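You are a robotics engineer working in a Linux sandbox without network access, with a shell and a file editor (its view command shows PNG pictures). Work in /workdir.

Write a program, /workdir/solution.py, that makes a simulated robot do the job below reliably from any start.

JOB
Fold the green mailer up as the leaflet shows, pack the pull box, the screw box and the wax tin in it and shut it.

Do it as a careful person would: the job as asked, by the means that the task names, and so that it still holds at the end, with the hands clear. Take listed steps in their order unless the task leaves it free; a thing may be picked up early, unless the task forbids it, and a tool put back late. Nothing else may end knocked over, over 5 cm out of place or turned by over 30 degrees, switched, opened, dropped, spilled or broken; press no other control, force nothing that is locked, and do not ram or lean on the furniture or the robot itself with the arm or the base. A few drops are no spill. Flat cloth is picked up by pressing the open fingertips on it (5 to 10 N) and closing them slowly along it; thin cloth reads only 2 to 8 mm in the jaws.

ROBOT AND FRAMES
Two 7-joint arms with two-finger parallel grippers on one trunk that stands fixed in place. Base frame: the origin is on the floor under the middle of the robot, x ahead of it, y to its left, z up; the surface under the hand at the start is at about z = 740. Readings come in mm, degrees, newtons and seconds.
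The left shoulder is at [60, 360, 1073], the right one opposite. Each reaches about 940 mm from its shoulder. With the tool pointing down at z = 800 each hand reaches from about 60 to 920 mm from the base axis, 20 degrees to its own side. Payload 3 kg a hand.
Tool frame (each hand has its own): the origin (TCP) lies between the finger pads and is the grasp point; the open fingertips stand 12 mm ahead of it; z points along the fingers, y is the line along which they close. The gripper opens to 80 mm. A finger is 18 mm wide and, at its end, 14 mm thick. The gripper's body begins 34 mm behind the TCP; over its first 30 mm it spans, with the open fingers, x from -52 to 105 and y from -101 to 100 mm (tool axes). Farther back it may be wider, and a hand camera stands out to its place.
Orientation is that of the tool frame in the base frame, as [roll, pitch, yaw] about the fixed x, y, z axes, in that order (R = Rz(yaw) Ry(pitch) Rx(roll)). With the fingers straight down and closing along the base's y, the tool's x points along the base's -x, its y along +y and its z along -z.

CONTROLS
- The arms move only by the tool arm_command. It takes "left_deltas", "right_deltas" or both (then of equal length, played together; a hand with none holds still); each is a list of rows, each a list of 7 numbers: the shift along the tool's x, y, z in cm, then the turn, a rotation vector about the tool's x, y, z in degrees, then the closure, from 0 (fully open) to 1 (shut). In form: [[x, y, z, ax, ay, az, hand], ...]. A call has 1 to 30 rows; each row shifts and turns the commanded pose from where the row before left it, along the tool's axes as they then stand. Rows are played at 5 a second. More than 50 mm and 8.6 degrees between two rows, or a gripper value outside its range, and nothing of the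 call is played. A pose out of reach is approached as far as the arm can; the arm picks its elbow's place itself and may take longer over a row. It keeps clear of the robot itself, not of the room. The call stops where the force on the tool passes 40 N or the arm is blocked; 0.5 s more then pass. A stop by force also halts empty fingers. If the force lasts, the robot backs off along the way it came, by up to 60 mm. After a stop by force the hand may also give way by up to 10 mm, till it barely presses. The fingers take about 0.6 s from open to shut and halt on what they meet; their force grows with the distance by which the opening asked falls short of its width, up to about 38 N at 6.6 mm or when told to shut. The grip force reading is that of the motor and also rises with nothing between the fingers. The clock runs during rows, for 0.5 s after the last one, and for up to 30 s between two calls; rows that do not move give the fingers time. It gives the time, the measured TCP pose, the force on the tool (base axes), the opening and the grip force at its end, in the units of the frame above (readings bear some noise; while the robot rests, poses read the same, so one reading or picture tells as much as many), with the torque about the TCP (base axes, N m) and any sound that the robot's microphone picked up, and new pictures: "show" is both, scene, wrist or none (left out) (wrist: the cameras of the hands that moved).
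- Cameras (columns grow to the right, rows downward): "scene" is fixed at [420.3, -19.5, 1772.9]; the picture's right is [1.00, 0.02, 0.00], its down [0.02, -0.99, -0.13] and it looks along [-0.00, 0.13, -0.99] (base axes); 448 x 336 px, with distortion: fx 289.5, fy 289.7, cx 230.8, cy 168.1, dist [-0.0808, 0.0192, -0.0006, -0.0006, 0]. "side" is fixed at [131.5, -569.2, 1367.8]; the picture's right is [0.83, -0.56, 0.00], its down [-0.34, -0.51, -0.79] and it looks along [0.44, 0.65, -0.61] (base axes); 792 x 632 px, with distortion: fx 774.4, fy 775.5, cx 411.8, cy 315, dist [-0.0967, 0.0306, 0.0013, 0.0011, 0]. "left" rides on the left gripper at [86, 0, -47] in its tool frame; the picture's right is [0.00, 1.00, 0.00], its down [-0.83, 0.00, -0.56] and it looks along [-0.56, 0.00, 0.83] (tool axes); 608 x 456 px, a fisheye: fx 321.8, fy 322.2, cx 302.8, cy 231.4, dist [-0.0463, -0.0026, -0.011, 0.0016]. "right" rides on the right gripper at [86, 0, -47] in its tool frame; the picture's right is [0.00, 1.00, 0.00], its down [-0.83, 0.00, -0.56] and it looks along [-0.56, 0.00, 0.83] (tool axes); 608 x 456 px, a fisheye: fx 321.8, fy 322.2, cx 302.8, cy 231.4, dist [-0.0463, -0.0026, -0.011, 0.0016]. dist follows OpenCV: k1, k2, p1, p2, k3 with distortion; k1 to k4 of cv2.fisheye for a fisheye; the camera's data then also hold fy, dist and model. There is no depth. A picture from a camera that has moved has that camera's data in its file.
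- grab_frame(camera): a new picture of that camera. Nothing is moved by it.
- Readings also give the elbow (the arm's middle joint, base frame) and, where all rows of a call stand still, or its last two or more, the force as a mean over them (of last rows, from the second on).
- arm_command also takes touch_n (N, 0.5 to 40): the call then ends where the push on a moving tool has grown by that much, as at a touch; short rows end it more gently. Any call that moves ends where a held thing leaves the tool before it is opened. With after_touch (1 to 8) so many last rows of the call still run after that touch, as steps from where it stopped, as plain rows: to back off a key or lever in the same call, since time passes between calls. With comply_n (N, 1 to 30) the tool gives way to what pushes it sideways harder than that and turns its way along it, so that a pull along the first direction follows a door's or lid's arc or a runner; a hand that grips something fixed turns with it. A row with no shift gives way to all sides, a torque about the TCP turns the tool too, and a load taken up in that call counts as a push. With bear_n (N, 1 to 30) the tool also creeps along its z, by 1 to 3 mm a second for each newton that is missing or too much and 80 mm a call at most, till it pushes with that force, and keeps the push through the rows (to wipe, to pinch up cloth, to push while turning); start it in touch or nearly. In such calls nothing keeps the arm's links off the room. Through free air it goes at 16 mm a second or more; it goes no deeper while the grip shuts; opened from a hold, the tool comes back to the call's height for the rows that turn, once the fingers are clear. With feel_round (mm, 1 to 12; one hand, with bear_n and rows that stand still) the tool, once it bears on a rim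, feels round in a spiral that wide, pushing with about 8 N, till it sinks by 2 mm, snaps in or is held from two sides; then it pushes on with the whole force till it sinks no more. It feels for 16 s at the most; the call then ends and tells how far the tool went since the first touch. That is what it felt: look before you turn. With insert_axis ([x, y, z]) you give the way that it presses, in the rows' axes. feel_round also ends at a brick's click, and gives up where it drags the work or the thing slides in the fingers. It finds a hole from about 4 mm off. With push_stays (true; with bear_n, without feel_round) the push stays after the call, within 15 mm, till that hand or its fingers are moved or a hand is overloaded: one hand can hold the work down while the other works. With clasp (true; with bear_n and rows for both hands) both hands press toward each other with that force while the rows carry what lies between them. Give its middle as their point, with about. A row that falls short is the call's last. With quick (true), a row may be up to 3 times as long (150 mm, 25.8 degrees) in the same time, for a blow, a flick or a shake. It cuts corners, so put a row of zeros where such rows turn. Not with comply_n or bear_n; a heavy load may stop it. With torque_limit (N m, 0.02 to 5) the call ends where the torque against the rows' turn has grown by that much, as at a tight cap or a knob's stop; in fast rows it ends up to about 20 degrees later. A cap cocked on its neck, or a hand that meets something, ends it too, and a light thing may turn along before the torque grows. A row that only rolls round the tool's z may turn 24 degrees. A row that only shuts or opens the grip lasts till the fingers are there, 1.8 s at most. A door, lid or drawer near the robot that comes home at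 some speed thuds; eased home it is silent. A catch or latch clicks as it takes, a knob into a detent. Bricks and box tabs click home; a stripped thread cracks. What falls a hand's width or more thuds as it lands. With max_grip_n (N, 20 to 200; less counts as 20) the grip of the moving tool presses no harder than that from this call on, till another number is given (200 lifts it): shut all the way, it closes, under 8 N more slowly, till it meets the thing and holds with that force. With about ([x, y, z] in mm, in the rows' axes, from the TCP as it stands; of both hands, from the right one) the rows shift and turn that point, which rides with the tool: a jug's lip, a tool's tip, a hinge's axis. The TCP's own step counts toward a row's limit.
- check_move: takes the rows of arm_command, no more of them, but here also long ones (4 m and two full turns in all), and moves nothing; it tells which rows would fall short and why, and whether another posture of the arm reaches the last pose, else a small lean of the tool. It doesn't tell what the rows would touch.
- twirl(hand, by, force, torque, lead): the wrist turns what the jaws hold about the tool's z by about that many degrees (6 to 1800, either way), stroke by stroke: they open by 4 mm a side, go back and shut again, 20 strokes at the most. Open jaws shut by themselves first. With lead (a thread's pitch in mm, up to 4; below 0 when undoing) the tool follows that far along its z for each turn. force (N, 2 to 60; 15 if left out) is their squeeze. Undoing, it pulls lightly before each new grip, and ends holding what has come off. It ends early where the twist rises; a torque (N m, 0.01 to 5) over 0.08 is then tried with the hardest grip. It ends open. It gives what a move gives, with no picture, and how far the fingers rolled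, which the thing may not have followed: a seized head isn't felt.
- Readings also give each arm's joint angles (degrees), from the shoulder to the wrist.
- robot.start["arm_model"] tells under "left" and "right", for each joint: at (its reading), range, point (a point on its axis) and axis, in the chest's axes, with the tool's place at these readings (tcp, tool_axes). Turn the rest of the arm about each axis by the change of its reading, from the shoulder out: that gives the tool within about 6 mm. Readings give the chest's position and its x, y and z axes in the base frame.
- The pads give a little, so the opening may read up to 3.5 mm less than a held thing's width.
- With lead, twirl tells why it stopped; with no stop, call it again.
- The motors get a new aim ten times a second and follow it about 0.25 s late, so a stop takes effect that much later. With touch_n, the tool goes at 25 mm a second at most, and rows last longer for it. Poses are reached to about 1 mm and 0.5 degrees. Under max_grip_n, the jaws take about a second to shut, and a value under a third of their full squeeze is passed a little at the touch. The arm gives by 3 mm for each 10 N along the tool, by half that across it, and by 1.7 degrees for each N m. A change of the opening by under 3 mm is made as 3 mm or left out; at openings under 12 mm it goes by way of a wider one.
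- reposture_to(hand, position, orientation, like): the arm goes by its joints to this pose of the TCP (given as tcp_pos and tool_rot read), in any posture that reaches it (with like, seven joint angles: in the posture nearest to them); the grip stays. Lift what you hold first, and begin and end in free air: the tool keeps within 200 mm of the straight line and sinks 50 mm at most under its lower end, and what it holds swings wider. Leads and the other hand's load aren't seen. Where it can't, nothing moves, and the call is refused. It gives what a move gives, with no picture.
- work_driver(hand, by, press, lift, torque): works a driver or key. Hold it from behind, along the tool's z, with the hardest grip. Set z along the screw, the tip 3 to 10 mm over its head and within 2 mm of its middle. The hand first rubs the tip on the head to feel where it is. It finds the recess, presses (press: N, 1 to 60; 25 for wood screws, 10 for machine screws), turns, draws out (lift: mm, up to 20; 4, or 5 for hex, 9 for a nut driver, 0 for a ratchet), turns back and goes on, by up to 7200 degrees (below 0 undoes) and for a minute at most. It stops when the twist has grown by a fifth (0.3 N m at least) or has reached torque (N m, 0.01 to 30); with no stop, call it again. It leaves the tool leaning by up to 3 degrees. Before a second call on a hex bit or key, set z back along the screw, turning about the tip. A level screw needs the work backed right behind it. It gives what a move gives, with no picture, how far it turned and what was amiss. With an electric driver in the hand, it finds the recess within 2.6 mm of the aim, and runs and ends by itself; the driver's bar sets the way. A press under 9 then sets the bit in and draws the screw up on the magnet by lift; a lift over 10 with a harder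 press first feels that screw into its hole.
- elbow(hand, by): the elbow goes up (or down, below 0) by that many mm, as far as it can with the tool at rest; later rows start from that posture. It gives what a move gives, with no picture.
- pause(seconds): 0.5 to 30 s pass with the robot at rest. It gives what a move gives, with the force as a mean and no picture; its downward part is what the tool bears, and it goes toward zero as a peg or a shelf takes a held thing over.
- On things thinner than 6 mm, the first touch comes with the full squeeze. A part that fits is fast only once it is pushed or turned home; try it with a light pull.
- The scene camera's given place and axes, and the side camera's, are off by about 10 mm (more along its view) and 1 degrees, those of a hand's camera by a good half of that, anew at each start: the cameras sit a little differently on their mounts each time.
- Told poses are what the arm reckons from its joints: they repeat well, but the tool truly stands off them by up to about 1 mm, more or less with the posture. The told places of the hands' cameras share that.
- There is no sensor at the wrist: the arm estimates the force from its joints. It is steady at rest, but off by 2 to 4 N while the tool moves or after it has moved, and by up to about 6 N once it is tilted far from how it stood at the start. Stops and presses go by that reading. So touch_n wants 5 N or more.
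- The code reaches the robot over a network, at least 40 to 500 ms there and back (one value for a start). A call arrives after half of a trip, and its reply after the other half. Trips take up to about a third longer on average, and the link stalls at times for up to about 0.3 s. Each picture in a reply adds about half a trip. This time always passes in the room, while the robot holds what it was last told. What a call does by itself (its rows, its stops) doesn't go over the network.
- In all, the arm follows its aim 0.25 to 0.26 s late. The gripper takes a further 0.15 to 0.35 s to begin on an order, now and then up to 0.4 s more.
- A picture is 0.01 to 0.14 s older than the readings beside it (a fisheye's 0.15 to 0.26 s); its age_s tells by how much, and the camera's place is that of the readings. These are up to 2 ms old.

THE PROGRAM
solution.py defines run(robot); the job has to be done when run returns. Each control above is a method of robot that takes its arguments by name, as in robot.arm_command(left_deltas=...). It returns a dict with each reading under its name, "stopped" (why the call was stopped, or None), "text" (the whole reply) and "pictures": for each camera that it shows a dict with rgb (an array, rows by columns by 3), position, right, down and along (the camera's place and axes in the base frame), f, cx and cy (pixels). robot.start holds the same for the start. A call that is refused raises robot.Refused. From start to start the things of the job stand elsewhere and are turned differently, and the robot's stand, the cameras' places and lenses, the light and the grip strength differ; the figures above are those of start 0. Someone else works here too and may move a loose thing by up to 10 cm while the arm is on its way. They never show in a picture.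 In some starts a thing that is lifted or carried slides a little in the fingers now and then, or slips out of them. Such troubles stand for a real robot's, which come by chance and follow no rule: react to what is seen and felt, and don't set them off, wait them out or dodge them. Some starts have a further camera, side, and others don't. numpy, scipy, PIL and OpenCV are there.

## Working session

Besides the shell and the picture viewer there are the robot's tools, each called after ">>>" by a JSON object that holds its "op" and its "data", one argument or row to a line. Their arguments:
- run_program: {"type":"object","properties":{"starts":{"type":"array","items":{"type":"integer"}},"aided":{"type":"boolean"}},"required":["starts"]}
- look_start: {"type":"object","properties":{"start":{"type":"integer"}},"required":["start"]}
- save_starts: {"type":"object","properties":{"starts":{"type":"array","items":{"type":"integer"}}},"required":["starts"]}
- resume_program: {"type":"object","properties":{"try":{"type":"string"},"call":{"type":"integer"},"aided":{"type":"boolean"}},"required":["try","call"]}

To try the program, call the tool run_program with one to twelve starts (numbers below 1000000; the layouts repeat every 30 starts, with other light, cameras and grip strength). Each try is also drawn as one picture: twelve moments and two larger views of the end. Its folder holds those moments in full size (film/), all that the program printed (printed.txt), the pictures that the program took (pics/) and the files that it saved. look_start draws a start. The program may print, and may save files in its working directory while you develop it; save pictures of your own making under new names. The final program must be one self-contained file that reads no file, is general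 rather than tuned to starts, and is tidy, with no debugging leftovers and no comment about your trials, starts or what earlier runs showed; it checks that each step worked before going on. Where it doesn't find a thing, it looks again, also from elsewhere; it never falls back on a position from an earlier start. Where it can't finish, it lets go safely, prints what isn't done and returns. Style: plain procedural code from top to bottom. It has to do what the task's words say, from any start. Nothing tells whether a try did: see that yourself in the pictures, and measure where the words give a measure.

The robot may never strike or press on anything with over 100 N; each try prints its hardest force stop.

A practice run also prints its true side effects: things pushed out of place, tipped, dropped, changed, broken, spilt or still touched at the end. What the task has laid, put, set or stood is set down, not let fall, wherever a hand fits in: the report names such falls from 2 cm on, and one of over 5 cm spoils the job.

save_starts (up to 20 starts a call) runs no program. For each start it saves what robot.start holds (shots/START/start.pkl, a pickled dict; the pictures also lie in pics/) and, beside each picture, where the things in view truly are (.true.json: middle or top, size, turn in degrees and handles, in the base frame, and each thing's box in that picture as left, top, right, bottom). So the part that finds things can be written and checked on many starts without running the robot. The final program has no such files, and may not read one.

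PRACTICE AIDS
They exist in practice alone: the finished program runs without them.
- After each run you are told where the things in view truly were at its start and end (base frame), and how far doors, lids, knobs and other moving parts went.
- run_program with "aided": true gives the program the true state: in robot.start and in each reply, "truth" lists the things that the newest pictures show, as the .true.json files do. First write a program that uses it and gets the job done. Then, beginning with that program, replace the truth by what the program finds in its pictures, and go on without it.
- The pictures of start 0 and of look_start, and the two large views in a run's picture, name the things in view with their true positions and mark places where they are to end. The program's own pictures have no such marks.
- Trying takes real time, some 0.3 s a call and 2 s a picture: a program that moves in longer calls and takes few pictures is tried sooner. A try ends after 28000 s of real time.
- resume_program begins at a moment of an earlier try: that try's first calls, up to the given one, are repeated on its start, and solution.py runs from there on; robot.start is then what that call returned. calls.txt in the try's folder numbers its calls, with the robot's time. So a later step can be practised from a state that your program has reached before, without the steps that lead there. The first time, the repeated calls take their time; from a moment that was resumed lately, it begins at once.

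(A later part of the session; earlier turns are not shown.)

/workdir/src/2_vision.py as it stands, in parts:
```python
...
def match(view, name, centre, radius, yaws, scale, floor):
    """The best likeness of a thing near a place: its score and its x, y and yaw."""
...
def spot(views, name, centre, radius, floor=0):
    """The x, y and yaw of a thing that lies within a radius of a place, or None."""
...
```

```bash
    count, _, stats, centres = cv2.connectedComponentsWithStats(cv2.morphologyEx(np.uint8(green), cv2.MORPH_OPEN, np.ones((3, 3))))
    require(count > 1, 'no green blank is in view')
    centre = centres[1 + stats[1:, cv2.CC_STAT_AREA].argmax()] * 5 + [MAP_X[0], MAP_Y[0]]
    trials = [{**S['model'], 'x': centre[0] - 62 * cosd(yaw), 'y': centre[1] - 62 * sind(yaw), 'yaw': yaw} for yaw in range(-180, 180, 10)]
    trials.sort(key=lambda trial: -overlap(views, trial))
    return max((climb(views, trial, {'x': 10, 'y': 10, 'yaw': 4}) for trial in trials[:3]), key=lambda trial: overlap(views, trial))


def calibrate(views):
    """Finds the blank's place together with how each camera sits, from pictures with different headings."""
    x, y = S['model']['x'], S['model']['y']
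    views = list(views)
    for hand, side in SIDE.items():
        above = S['aim'][hand]
        for place, heading in (([x + 60, y + 110 * side, TABLE + 200], 60), ([max(x - 10, 410), y + 20 * side, TABLE + 200], 180)):
            play({OTHER[hand]: [(np.array([500, y - 330 * side, TABLE + 310]), None, None)]})
            swing(hand, (np.array(place), downward(heading * side), 80))
            views += photograph(hand)
        rise(hand, 310)
        swing(hand, above)
    mounts = {(hand, k): 4 if k < 3 else 0.6 for hand in HANDS for k in range(6)}
    model, agreement = refine(views, S['model'], {'x': 30, 'y': 30, 'yaw': 10, **mounts}, reaches=(24, 24, 16, 8, 5, 3, 3))
    require(agreement > 0.8, 'the pictures of the blank disagree')
    S['model'] = model


def map_table(views):
    """Notes where the table is bare, where its near edge runs and where the leaflet's stand begins."""
    bare = np.uint8(np.min([top_view(view, 'vote', MAP_X, MAP_Y) for view in views], axis=0) < -0.5)
    for outline in faces(S['model'], UP):
        cv2.fillPoly(bare, [np.int32((outline[:, :2] - [MAP_X[0], MAP_Y[0]]) / 5 + 0.5)], 1)
    S['table'] = cv2.morphologyEx(bare, cv2.MORPH_CLOSE, np.ones((15, 15)))
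    middle = S['table'][np.abs(MAP_Y) <= 300]
    behind = (MAP_X > S['model']['x'] + 100) & (middle.min(0) == 0)
    edge = np.median(MAP_X[cv2.erode(middle, np.ones((1, 9)), anchor=(0, 0)).argmax(1)])
    stand = MAP_X[behind.argmax()] if behind.any() else MAP_X[-1]
    S['work'] = max(edge + 85, min(450, stand - 270))
    S['flat'] = max(edge + 70, min(S['work'], stand - 295))
    S['crease'] = max(edge - 25, min(420, stand - 325))
    S['stand'] = stand


def survey():
    for hand, side in SIDE.items():
        rise(hand, 310)
    play({hand: [(np.array([500, 300 * side, TABLE + 330]), None, None)] for hand, side in SIDE.items()})
    views = overview(S['sweeps'].pop(0))
    S['model'] = find_blank(views[2:])
    calibrate(views[2:])
    map_table(views)
    for name in THINGS:
        S['things'][name] = spot(views, name, (560, 0), 620)


# ---------------------------------------------------------------- handling the things

def thing_outline(name):
    (x, y, yaw), (length, breadth, height) = S['things'][name], THINGS[name]
    if name == 'wax tin':
        points = length / 2 * np.column_stack([cosd(np.arange(0, 360, 15)), sind(np.arange(0, 360, 15))])
    else:
        points = rim(np.array([(-1, -1), (1, -1), (1, 1), (-1, 1)]) * [length / 2, breadth / 2])
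    return np.column_stack([points @ rot(UP, yaw)[:2, :2].T + [x, y], np.full(len(points), TABLE + height)])


def obstacles(name):
    """Points of the mailer, of the other things and of the stand's foot."""
    stand = [(S['stand'] + 0.3 * w, y, TABLE + w) for y in range(-300, 301, 15) for w in (30, 100, 250)]
    others = [thing_outline(other) for other, place in S['things'].items() if other != name and place is not None]
    return np.vstack([*faces(S['model'], UP), stand, *others])


def room_to_grasp(name, heading, opening):
    """How near the hand comes to anything else on its way down over a thing."""
    parts = [((-9, 9), (opening / 2, opening / 2 + 22), 4), ((-9, 9), (-opening / 2 - 22, -opening / 2), 4),
             ((-21, 21), (-101, 101), 45), ((-52, 113), (-17, 17), 55)]
    local = (obstacles(name) - [*S['things'][name][:2], TABLE]) @ rot(UP, heading)
    room = np.inf
    for xs, ys, height in parts:
        points = local[local[:, 2] > height, :2]
        gap = np.abs(points - [np.mean(xs), np.mean(ys)]) - [np.ptp(xs) / 2, np.ptp(ys) / 2]
        room = min(room, gap.max(1).min(initial=np.inf))
    return room


def choose_grasp(name, hand, spans):
    """The heading with most room among those that close the fingers on one of these spans of the thing."""
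    yaw, (length, breadth, _) = S['things'][name][2], THINGS[name]
    if name == 'wax tin':
        options = [(heading, length) for heading in range(0, 360, 15)]
    else:
        options = [(yaw + quarter * 90, (breadth, length)[quarter % 2]) for quarter in range(4)]
    options = [(heading, span) for heading, span in options if span in spans]
    return max(options, key=lambda option: min(room_to_grasp(name, option[0], min(80, option[1] + 26)), 12)
               - abs(wrap(option[0] - 150 * SIDE[hand])) / 60 - 99 * (abs(wrap(option[0] - 120 * SIDE[hand])) > 140))


def search(name):
    """Looks over the whole table for a thing, from one place after another."""
    for x in (500, 420, 600):
        S['things'][name] = spot(overview(x), name, (560, 0), 620)
        if S['things'][name] is not None:
            return
    raise Setback(f'the {name} is nowhere to be seen')


def approach(name, spans):
    """Brings the nearer hand close above a thing, looking until it lies where it was last seen."""
    for _ in range(6):
        if S['things'][name] is None:
            search(name)
        place = S['things'][name]
        hand = 'left' if place[1] > 0 else 'right'
        heading, span = choose_grasp(name, hand, spans)
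        above = np.array([*place[:2], TABLE + THINGS[name][2] + 75]), downward(heading), min(80, span + 26)
        if np.linalg.norm(S['aim'][hand][0] - above[0]) > 30 or (S['aim'][hand][1].T @ above[1]).trace() < 2.8:
            if abs(place[1]) < 250:
                swing(OTHER[hand], (np.array([500, -380 * SIDE[hand], TABLE + 310]), downward(-90 * SIDE[hand]), 80))
            rise(hand)
            swing(hand, (np.array([max(place[0], 400), place[1], TABLE + 280]), *above[1:]))
        play({hand: [above]})
        S['things'][name] = seen = spot(photograph(hand), name, place, 130)
        if seen is not None and np.linalg.norm(seen[:2] - place[:2]) < 6:
            turned = 0 if name == 'wax tin' else wrap(seen[2] - place[2], 180)
            if abs(turned) < 8:
                return hand, heading + turned, span
    raise Setback(f'the {name} does not keep its place')


def holds(hand, span):
    return abs(width(hand) + 1 - span) < 4


def pick(name, spans, depth):
    """Takes a thing by its upper part and lifts it just clear of the others."""
    hand, heading, span = approach(name, spans)
    place = np.array([*S['things'][name][:2], TABLE + THINGS[name][2] + 12 - depth])
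    play({hand: [(place + 40 * UP, downward(heading), None), (place, None, None)]}, step=10)
    grip(hand, 0)
    require(holds(hand, span), f'the fingers missed the {name}')
    play({hand: [(place + 25 * UP, None, None)]}, step=8)
    return hand, heading, span


def free_place(name):
    """The nearest bare place for a thing that is out of the way of the folding."""
    side = np.sign(S['things'][name][1])
    reach = THINGS[name][0] / 2 + 20
    margin = cv2.distanceTransform(S['table'], cv2.DIST_L2, 5) * 5
    others = obstacles(name)[:, :2]
    places = [(x, side * y) for x in range(440, 700, 20) for y in range(440, 541, 20)
              if margin[(side.astype(int) * y - MAP_Y[0]) // 5, (x - MAP_X[0]) // 5] > reach + 10
              and np.linalg.norm(others - (x, side * y), axis=1).min() > reach + 30]
    require(places, f'there is no room for the {name}')
    return np.array(min(places, key=lambda place: abs(place[0] - S['things'][name][0]) + 3 * abs(place[1])))


def set_aside(name):
    """Moves a thing out to its side, unless it lies there already."""
    for _ in range(4):
        if S['things'][name] is None:
            search(name)
        if abs(S['things'][name][1]) > 410:
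            return
        hand, heading, span = pick(name, THINGS[name][:2] if name != 'pull box' else [48], 13)
        turn = 0 if name == 'wax tin' else wrap(90 * (name == 'screw box') - S['things'][name][2], 180)
        turn = turn if abs(wrap(heading + turn - 120 * SIDE[hand])) < 140 else 0
        target = np.array([*free_place(name), S['aim'][hand][0][2]])
        play({hand: [(target, downward(heading + turn), None), (target - 24.5 * UP, None, None)]}, step=15)
        grip(hand, min(80, span + 16))
        play({hand: [(target + 50 * UP, None, None)]}, step=15)
        S['things'][name] = spot(photograph(hand), name, target, 130)
        rise(hand)
    require(S['things'][name] is not None and abs(S['things'][name][1]) > 410, f'the {name} is still in the way')


def clear_space():
    for name in ('wax tin', 'screw box', 'pull box'):
        set_aside(name)


def square_blank():
    """Slides the flat blank under two pressed fingertips until it lies square before the robot."""
    for _ in range(4):
        look()
        model = S['model']
        yaw = wrap(model['yaw'])
        if abs(model['x'] - S['flat']) < 6 and abs(model['y']) < 8 and abs(yaw) < 2.5:
            return
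        goal = np.array([S['flat'], 0, TABLE + 12])
        swing('left', (np.array([500, max(model['y'], 0) + 330, TABLE + 310]), downward(90), 80))
        ready('right', [0, 0, 200], downward(210 - yaw / 2), 80)
        go('right', ([0, 0, 24], None, None))
        go('right', ([0, 0, 12], None, None), step=2)
        halfway = np.array([min(S['flat'], model['x']), model['y'] / 2, TABLE + 12])
        play({'right': [(halfway, downward(210 + yaw / 4), None), (goal, downward(210 - yaw / 2), None)]}, step=8, turn=3)
        play({'right': [(goal + 10 * UP, None, None)]}, step=2)
        S['model'] = {**model, 'x': S['flat'], 'y': 0, 'yaw': 0}
    raise Setback('the blank does not come to lie square')


E
cat > src/9_run.py <<'E'
def begin(robot):
    S.clear()
    S.update(robot=robot, reading=robot.start, views=None, clicks=0, loose=[], sweeps=[500, 440, 560], things=dict.fromkeys(THINGS))
    S['aim'] = {hand: (*measured(hand), float(np.clip(width(hand), 0, 80))) for hand in HANDS}
    S['model'] = dict.fromkeys(['x', 'y', 'yaw', *PANELS, *((hand, k) for hand in HANDS for k in range(6))], 0.0)
E
cat > dev/dbg.py <<'E'


# ======== debug layer
import pickle, time
np.set_printoptions(precision=1, suppress=True, linewidth=200)
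TN = {'front': 'front wall', 'back': 'back wall', 'lid': 'lid', 'flap': 'tuck flap', 'left wing': 'left lid wing', 'right wing': 'right lid wing'}
def short(n): return ''.join(w[0] for w in n.split()).upper() if ' ' in n else n
D = {'T': {}, 'n': 0, 'save': True}
def _truth(r):
    if r.get('truth'): D['T'] = {t['name'].replace('green mailer ', ''): t for t in r['truth']}
def tstr():
    T = D['T']; m = T.get('green mailer')
    return (f"({m['centre'][0]:.0f},{m['centre'][1]:.0f},{m['centre'][2]:.0f},{wrap(m['yaw'] + 90):.0f},t{m['tilt']}) " if m else '') + ' '.join(
        f"{short(n)}={T[TN.get(n, n)]['now']:.0f}" for n in PANELS if TN.get(n, n) in T and abs(T[TN.get(n, n)]['now']) > 1.5)
def mstr(m): return f"({m['x']:.1f},{m['y']:.1f},{m['yaw']:.1f}) " + ' '.join(f"{short(n)}={m[n]:.0f}" for n in S['loose'])
_note = note
def note(r):
    _note(r); _truth(r)
    odd = [l for l in r['text'].split('\n') if not l.startswith(('left_', 'right_', 'time_s', 'chest', 'truth', 'left joints', 'right joints', 'stops so far')) and l.strip()]
    if odd: print('  TEXT', r['time_s'], ' '.join(odd)[:240])
    if D.get('trace'):
        import inspect
        f = [x for x in inspect.stack()[1:] if x.function not in ('play', 'go', 'go_both', 'shift', 'grip', 'rest', 'swing', 'ready', 'rise', 'stand_by', 'photograph')][0]
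        print(f"  {r['time_s']:.0f} {f.function}:{f.lineno}", *(f"{h[0]}{mailer_frame()[1].T @ (measured(h)[0] - mailer_frame()[0])} w{r[h + '_width']} F{np.linalg.norm(r[h + '_force']):.0f}" for h in HANDS), tstr())
def photograph(*hands):
    rest(0.5); out = []
    for h in hands:
        r = S['robot'].grab_frame(camera=h); T0 = D['T']; _truth(r); D['T'] = {**T0, **D['T']}
        out.append(make_view(h, r['pictures'][h]))
        if D['save']: pickle.dump(dict(hand=h, pic=r['pictures'][h], truth=D['T'], model=dict(S['model']), loose=list(S['loose']), t=r['time_s']), open(f"v{D['n']:03d}.pkl", 'wb'))
        D['n'] += 1
    return out
_refine = refine
def refine(views, model, spread, *a, **k):
    m, q = _refine(views, model, spread, *a, **k)
    print(f"  fit v{D['n'] - 1} q={q:.2f}", mstr(m), '|', tstr())
    if ('left', 0) in spread: print('  mount', *(np.round([m[h, i] for i in range(6)], 2).tolist() for h in HANDS))
    return m, q
_match, _spot = match, spot
def match(*a):
    r = _match(*a)
    if a[5] == 1: D['sc'].append(round(float(r[0]), 2))
    return r
def spot(views, name, *a, **k):
    D['sc'] = []; r = _spot(views, name, *a, **k); t = D['T'].get(name)
    print(f"  spot v{D['n'] - 1}", name, r, D['sc'], '|', t and (t['centre'], t['yaw'], t['tilt']))
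    return r
def keep(tag):
    st = {k: v for k, v in S.items() if k not in ('robot', 'reading', 'views')}
    pickle.dump(st, open(f"state_{tag}.pkl", 'wb')); print('==', tag, S['reading']['time_s'])
E
cat > /tmp/run.py <<'E'
def run(robot):
    begin(robot); survey(); print({k: S[k] for k in ('work', 'flat', 'crease', 'stand')}); keep('survey')
    clear_space(); keep('clear'); square_blank(); keep('square')
E
cat > mk.sh <<'E'
cat src/*.py dev/dbg.py /tmp/run.py > solution.py
E
sh mk.sh; cat > /tmp/q.py <<'E'
import sys,glob,json; sys.path.insert(0,'/workdir')
from solution import *
import solution as M
class R: pass
for s in (2,3,5,9,14,21):
    st=pickle.load(open(f'shots/{s}/start.pkl','rb')); R.start=st; begin(R); T={}
    for f in glob.glob(f'shots/{s}/pics/*.true.json'):
        for t in json.load(open(f))['things']: T[t['name'].replace('green mailer ','')]=t
    D['T']=T; t0=time.time()
    V=[make_view(h,st['pictures'][h]) for h in HANDS]
    m=find_blank(V); t1=time.time()
    refine(V,m,{'x':30,'y':30,'yaw':10,**{(h,k):4 if k<3 else .6 for h in HANDS for k in range(6)}},reaches=(24,24,16,8,5,3,3)); t2=time.time()
    for n in THINGS: M.spot(V,n,(560,0),620)
    print(t1-t0,t2-t1,time.time()-t2)
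E
python /tmp/q.py
```

```text
  fit v-1 q=1.01 (382.3,92.1,-5.0)  | (380,88,741,-5,t0) 
  mount [2.68, 2.04, 2.52, 0.41, 0.36, -0.76] [-2.69, 3.2, -10.35, 0.11, 0.84, 0.65]
  spot v-1 pull box [496.4 336.1 259. ] [0.86, 0.36] | ([494.0, 335.0, 753.0], -100.0, 0)
  spot v-1 screw box None [0.31, 0.31] | ([386.0, -291.0, 748.0], -98.0, 0)
  spot v-1 wax tin None [0.3, 0.39] | ([480.0, -307.0, 749.0], -96.0, 0)
0.4088413715362549 0.13785433769226074 23.44660782814026
  fit v-1 q=0.16 (452.7,110.7,-96.2)  | (380,25,741,27,t0) 
  mount [5.11, 1.56, -6.29, -0.23, 0.5, 0.47] [-5.23, 2.77, -0.26, -0.49, -0.16, 0.13]
  spot v-1 pull box [521.5 298.8 110. ] [0.89, 0.38] | ([516.0, 303.0, 753.0], 109.0, 0)
  spot v-1 screw box [ 413.3 -280.2  241. ] [0.36, 0.77] | ([409.0, -283.0, 748.0], -119.0, 0)
  spot v-1 wax tin [ 557. -292.  271.] [0.6, 0.93] | ([553.0, -294.0, 749.0], -89.0, 0)
0.3046998977661133 0.12845563888549805 25.34354591369629
  fit v-1 q=1.01 (530.3,62.8,-1.2)  | (530,63,741,-1,t0) 
  mount [5.97, 0.55, 0.29, -0.04, -0.3, -0.49] [-5.94, 1.0, -2.67, -0.35, -0.34, 0.07]
  spot v-1 pull box [690.  389.1 154. ] [0.93, 0.42] | ([690.0, 393.0, 753.0], 155.0, 0)
  spot v-1 screw box [ 583.3 -271.2  260. ] [0.23, 0.9] | ([587.0, -278.0, 748.0], -101.0, 0)
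  spot v-1 wax tin [ 673.9 -287.1  258. ] [0.25, 0.92] | ([677.0, -294.0, 749.0], -102.0, 0)
0.27672362327575684 0.13744378089904785 24.27347421646118
  fit v-1 q=1.02 (376.2,78.5,-28.5)  | (381,79,741,-28,t0) 
  mount [-0.89, -0.2, -5.58, 0.21, -0.04, 0.11] [0.99, -2.23, 9.18, -0.42, -0.74, 0.17]
  spot v-1 pull box [498.3 414.8 296. ] [0.81, 0.37] | ([496.0, 419.0, 753.0], -63.0, 0)
  spot v-1 screw box None [0.32, 0.46] | ([425.0, -209.0, 748.0], -102.0, 0)
  spot v-1 wax tin None [0.27, 0.36] | ([503.0, -251.0, 749.0], -99.0, 0)
0.3423473834991455 0.13227224349975586 23.870126485824585
  fit v-1 q=1.01 (611.0,-20.9,37.2)  | (614,-21,741,37,t0) 
  mount [-0.1, 1.93, 4.43, 0.36, 0.78, -0.1] [0.01, -1.63, -4.81, -0.08, 0.38, -0.01]
  spot v-1 pull box [711.9 358.9 275. ] [0.92, 0.39] | ([714.0, 364.0, 753.0], -85.0, 0)
  spot v-1 screw box [ 625.6 -255.3  257. ] [0.5, 0.91] | ([625.0, -254.0, 748.0], -103.0, 0)
  spot v-1 wax tin [ 740.1 -305.   265. ] [0.32, 0.92] | ([741.0, -304.0, 749.0], -94.0, 0)
0.27141380310058594 0.14026570320129395 24.351645469665527
  fit v-1 q=1.01 (455.9,149.5,31.8)  | (453,147,741,32,t0) 
  mount [0.99, 3.92, -7.37, 0.02, 0.04, -0.3] [-0.97, 3.82, -4.16, -0.24, -0.22, 0.26]
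  spot v-1 pull box [617.9 442.9 215. ] [0.89, 0.37] | ([617.0, 445.0, 753.0], -144.0, 0)
  spot v-1 screw box [ 489.8 -174.4  297. ] [0.64, 0.33] | ([492.0, -188.0, 748.0], -61.0, 0)
  spot v-1 wax tin [ 614.2 -185.8  295. ] [0.68, 0.91] | ([616.0, -192.0, 749.0], -64.0, 0)
0.27731776237487793 0.15786314010620117 22.183387994766235
```

```bash
cd /workdir; python - <<'E'
import re
p='src/2_vision.py'; s=open(p).read()
s=s[:s.index('def spot(')]+'''def spot(views, name, centre=None, radius=330, floor=0):
    """The x, y and yaw of a thing within a radius of a place (else of where each view looks), or None."""
    best = 0.72, None
    for view in views:
        middle = (560, 0.6 * view['position'][1]) if centre is None else centre
        _, rough = match(view, name, middle, radius, range(0, 360, 12), 3 if centre is None else 2, floor)
        if rough is not None:
            found = match(view, name, rough, 6, rough[2] + np.arange(-9, 9.1, 1), 1, floor)
            best = max(best, found, key=lambda pair: pair[0])
    return best[1]


'''
open(p,'w').write(s)
p='src/3_prepare.py'; s=open(p).read()
s=s.replace(", name, (560, 0), 620)",", name)").replace("{'x': 10, 'y': 10, 'yaw': 4}) for trial in trials[:3]","{'x': 20, 'y': 20, 'yaw': 4}) for trial in trials[:4]")
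open(p,'w').write(s)
E
sh mk.sh
```

```text
(no output)
```

>>> {"op": "run_program", "data": {
  "starts": [0,14],
  "aided": true
}}

```text
start 0: the program crashed; ended at 10 s after 7 calls; force stops 0; side effects: none; picture: runs/041_start0/film.png
truly, at the start (base frame, mm): green mailer middle [371.0, 56.0, 741.0], turned -104.0 degrees; pull box middle [474.0, 386.0, 753.0], turned -145.0 degrees; green mailer inside top [375.0, 56.0, 743.0], turned -104.0 degrees; screw box middle [386.0, -200.0, 748.0], turned -69.0 degrees; wax tin middle [499.0, -234.0, 749.0], turned -90.0 degrees; green mailer left inner wall middle [416.0, 239.0, 741.0], turned to 0.0 degrees (shut 90.0, open 0.0); green mailer left back ear middle [481.0, 148.0, 741.0], turned to 0.0 degrees (shut 90.0, open 0.0); green mailer left wall top middle [408.0, 208.0, 741.0], turned to 0.0 degrees (shut 90.0, open 0.0); green mailer left outer wall middle [400.0, 176.0, 741.0], turned to -0.0 degrees (shut 90.0, open 0.0); green mailer left lid wing middle [562.0, 116.0, 741.0], turned to 0.0 degrees (shut 90.0, open 0.0); green mailer left front ear middle [316.0, 188.0, 741.0], turned to -0.0 degrees (shut 90.0, open 0.0); green mailer back wall middle [455.0, 36.0, 741.0], turned to -0.0 degrees (shut 90.0, open 0.0); green mailer lid middle [537.0, 16.0, 741.0], turned to -0.0 degrees (shut 90.0, open 0.0); green mailer right lid wing middle [513.0, -85.0, 741.0], turned to 0.0 degrees (shut 90.0, open 0.0); green mailer front wall middle [288.0, 77.0, 741.0], turned to 0.0 degrees (shut 90.0, open 0.0); green mailer tuck flap middle [615.0, -3.0, 741.0], turned to -0.0 degrees (shut 90.0, open 0.0)
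truly, at the end (base frame, mm): green mailer middle [371.0, 56.0, 741.0], turned -104.0 degrees; pull box middle [474.0, 386.0, 753.0], turned -145.0 degrees; green mailer inside top [375.0, 56.0, 743.0], turned -104.0 degrees; screw box middle [386.0, -200.0, 748.0], turned -69.0 degrees; wax tin middle [499.0, -234.0, 749.0], turned -90.0 degrees; green mailer left inner wall middle [416.0, 239.0, 741.0], turned to 0.0 degrees (shut 90.0, open 0.0); green mailer left wall top middle [408.0, 208.0, 741.0], turned to 0.0 degrees (shut 90.0, open 0.0); green mailer left outer wall middle [400.0, 176.0, 741.0], turned to -0.0 degrees (shut 90.0, open 0.0); green mailer left back ear middle [481.0, 148.0, 741.0], turned to 0.0 degrees (shut 90.0, open 0.0); green mailer left front ear middle [316.0, 188.0, 741.0], turned to -0.0 degrees (shut 90.0, open 0.0); green mailer left lid wing middle [562.0, 116.0, 741.0], turned to 0.0 degrees (shut 90.0, open 0.0)
truly, parts that move: green mailer left inner wall turns from 90 (shut) to 0 (open) degrees: 0 at the start, 0 to 0 on the way, 0 at the end; green mailer left back ear turns from 90 (shut) to 0 (open) degrees: 0 at the start, 0 to 0 on the way, 0 at the end; green mailer left wall top turns from 90 (shut) to 0 (open) degrees: 0 at the start, 0 to 0 on the way, 0 at the end; green mailer left outer wall turns from 90 (shut) to 0 (open) degrees: -0 at the start, -0 to -0 on the way, -0 at the end; green mailer left lid wing turns from 90 (shut) to 0 (open) degrees: 0 at the start, 0 to 0 on the way, 0 at the end; green mailer left front ear turns from 90 (shut) to 0 (open) degrees: -0 at the start, -0 to -0 on the way, -0 at the end; green mailer back wall turns from 90 (shut) to 0 (open) degrees: -0 at the start,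 -0 to -0 on the way, -0 at the end; green mailer lid turns from 90 (shut) to 0 (open) degrees: -0 at the start, -0 to -0 on the way, -0 at the end
Traceback (most recent call last):
  File "solution.py", line 787, in run
    begin(robot); survey(); print({k: S[k] for k in ('work', 'flat', 'crease', 'stand')}); keep('survey')
                  ~~~~~~^^
  File "solution.py", line 576, in survey
    views = overview(S['sweeps'].pop(0))
  File "solution.py", line 523, in overview
    views += photograph(*HANDS)
             ~~~~~~~~~~^^^^^^^^
  File "solution.py", line 765, in photograph
    if D['save']: pickle.dump(dict(hand=h, pic=r['pictures'][h], truth=D['T'], model=dict(S['model']), loose=list(S['loose']), t=r['time_s']), open(f"v{D['n']:03d}.pkl", 'wb'))
                                                                                                                                 ~^^^^^^^^^^
KeyError: 'time_s'

start 14: the program crashed; ended at 8 s after 5 calls; force stops 0; side effects: none; picture: runs/041_start14/film.png
truly, at the start (base frame, mm): green mailer middle [614.0, -21.0, 741.0], turned -53.0 degrees; pull box middle [714.0, 364.0, 753.0], turned -85.0 degrees; green mailer inside top [617.0, -19.0, 743.0], turned -53.0 degrees; screw box middle [625.0, -254.0, 748.0], turned -103.0 degrees; wax tin middle [741.0, -304.0, 749.0], turned -94.0 degrees; green mailer right front ear middle [615.0, -164.0, 741.0], turned to -0.0 degrees (shut 90.0, open 0.0); green mailer right inner wall middle [727.0, -171.0, 741.0], turned to 0.0 degrees (shut 90.0, open 0.0); green mailer right wall top middle [708.0, -146.0, 741.0], turned to 0.0 degrees (shut 90.0, open 0.0); green mailer right outer wall middle [688.0, -119.0, 741.0], turned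 to -0.0 degrees (shut 90.0, open 0.0); green mailer left inner wall middle [500.0, 129.0, 741.0], turned to 0.0 degrees (shut 90.0, open 0.0); green mailer left wall top middle [520.0, 103.0, 741.0], turned to 0.0 degrees (shut 90.0, open 0.0); green mailer left back ear middle [612.0, 121.0, 741.0], turned to 0.0 degrees (shut 90.0, open 0.0); green mailer left outer wall middle [540.0, 77.0, 741.0], turned to -0.0 degrees (shut 90.0, open 0.0); green mailer front wall middle [545.0, -73.0, 741.0], turned to 0.0 degrees (shut 90.0, open 0.0); green mailer left lid wing middle [688.0, 165.0, 741.0], turned to 0.0 degrees (shut 90.0, open 0.0); green mailer right back ear middle [751.0, -62.0, 741.0], turned to 0.0 degrees (shut 90.0, open 0.0)
truly, at the end (base frame, mm): green mailer middle [614.0, -21.0, 741.0], turned -53.0 degrees; pull box middle [714.0, 364.0, 753.0], turned -85.0 degrees; green mailer inside top [617.0, -19.0, 743.0], turned -53.0 degrees; screw box middle [625.0, -254.0, 748.0], turned -103.0 degrees; wax tin middle [741.0, -304.0, 749.0], turned -94.0 degrees; green mailer right front ear middle [615.0, -164.0, 741.0], turned to -0.0 degrees (shut 90.0, open 0.0); green mailer left inner wall middle [500.0, 129.0, 741.0], turned to 0.0 degrees (shut 90.0, open 0.0); green mailer left lid wing middle [688.0, 165.0, 741.0], turned to 0.0 degrees (shut 90.0, open 0.0)
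truly, parts that move: green mailer right front ear turns from 90 (shut) to 0 (open) degrees: -0 at the start, -0 to -0 on the way, -0 at the end; green mailer right inner wall turns from 90 (shut) to 0 (open) degrees: 0 at the start, 0 to 0 on the way, 0 at the end; green mailer right wall top turns from 90 (shut) to 0 (open) degrees: 0 at the start, 0 to 0 on the way, 0 at the end; green mailer right outer wall turns from 90 (shut) to 0 (open) degrees: -0 at the start, -0 to -0 on the way, -0 at the end; green mailer left inner wall turns from 90 (shut) to 0 (open) degrees: 0 at the start, 0 to 0 on the way, 0 at the end; green mailer left wall top turns from 90 (shut) to 0 (open) degrees: 0 at the start, 0 to 0 on the way, 0 at the end; green mailer left back ear turns from 90 (shut) to 0 (open) degrees: 0 at the start, 0 to 0 on the way, 0 at the end; green mailer left outer wall turns from 90 (shut) to 0 (open) degrees: -0 at the start, -0 to -0 on the way, -0 at the end
Traceback (most recent call last):
  File "solution.py", line 787, in run
    begin(robot); survey(); print({k: S[k] for k in ('work', 'flat', 'crease', 'stand')}); keep('survey')
                  ~~~~~~^^
  File "solution.py", line 576, in survey
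    views = overview(S['sweeps'].pop(0))
  File "solution.py", line 523, in overview
    views += photograph(*HANDS)
             ~~~~~~~~~~^^^^^^^^
  File "solution.py", line 765, in photograph
    if D['save']: pickle.dump(dict(hand=h, pic=r['pictures'][h], truth=D['T'], model=dict(S['model']), loose=list(S['loose']), t=r['time_s']), open(f"v{D['n']:03d}.pkl", 'wb'))
                                                                                                                                 ~^^^^^^^^^^
KeyError: 'time_s'
```

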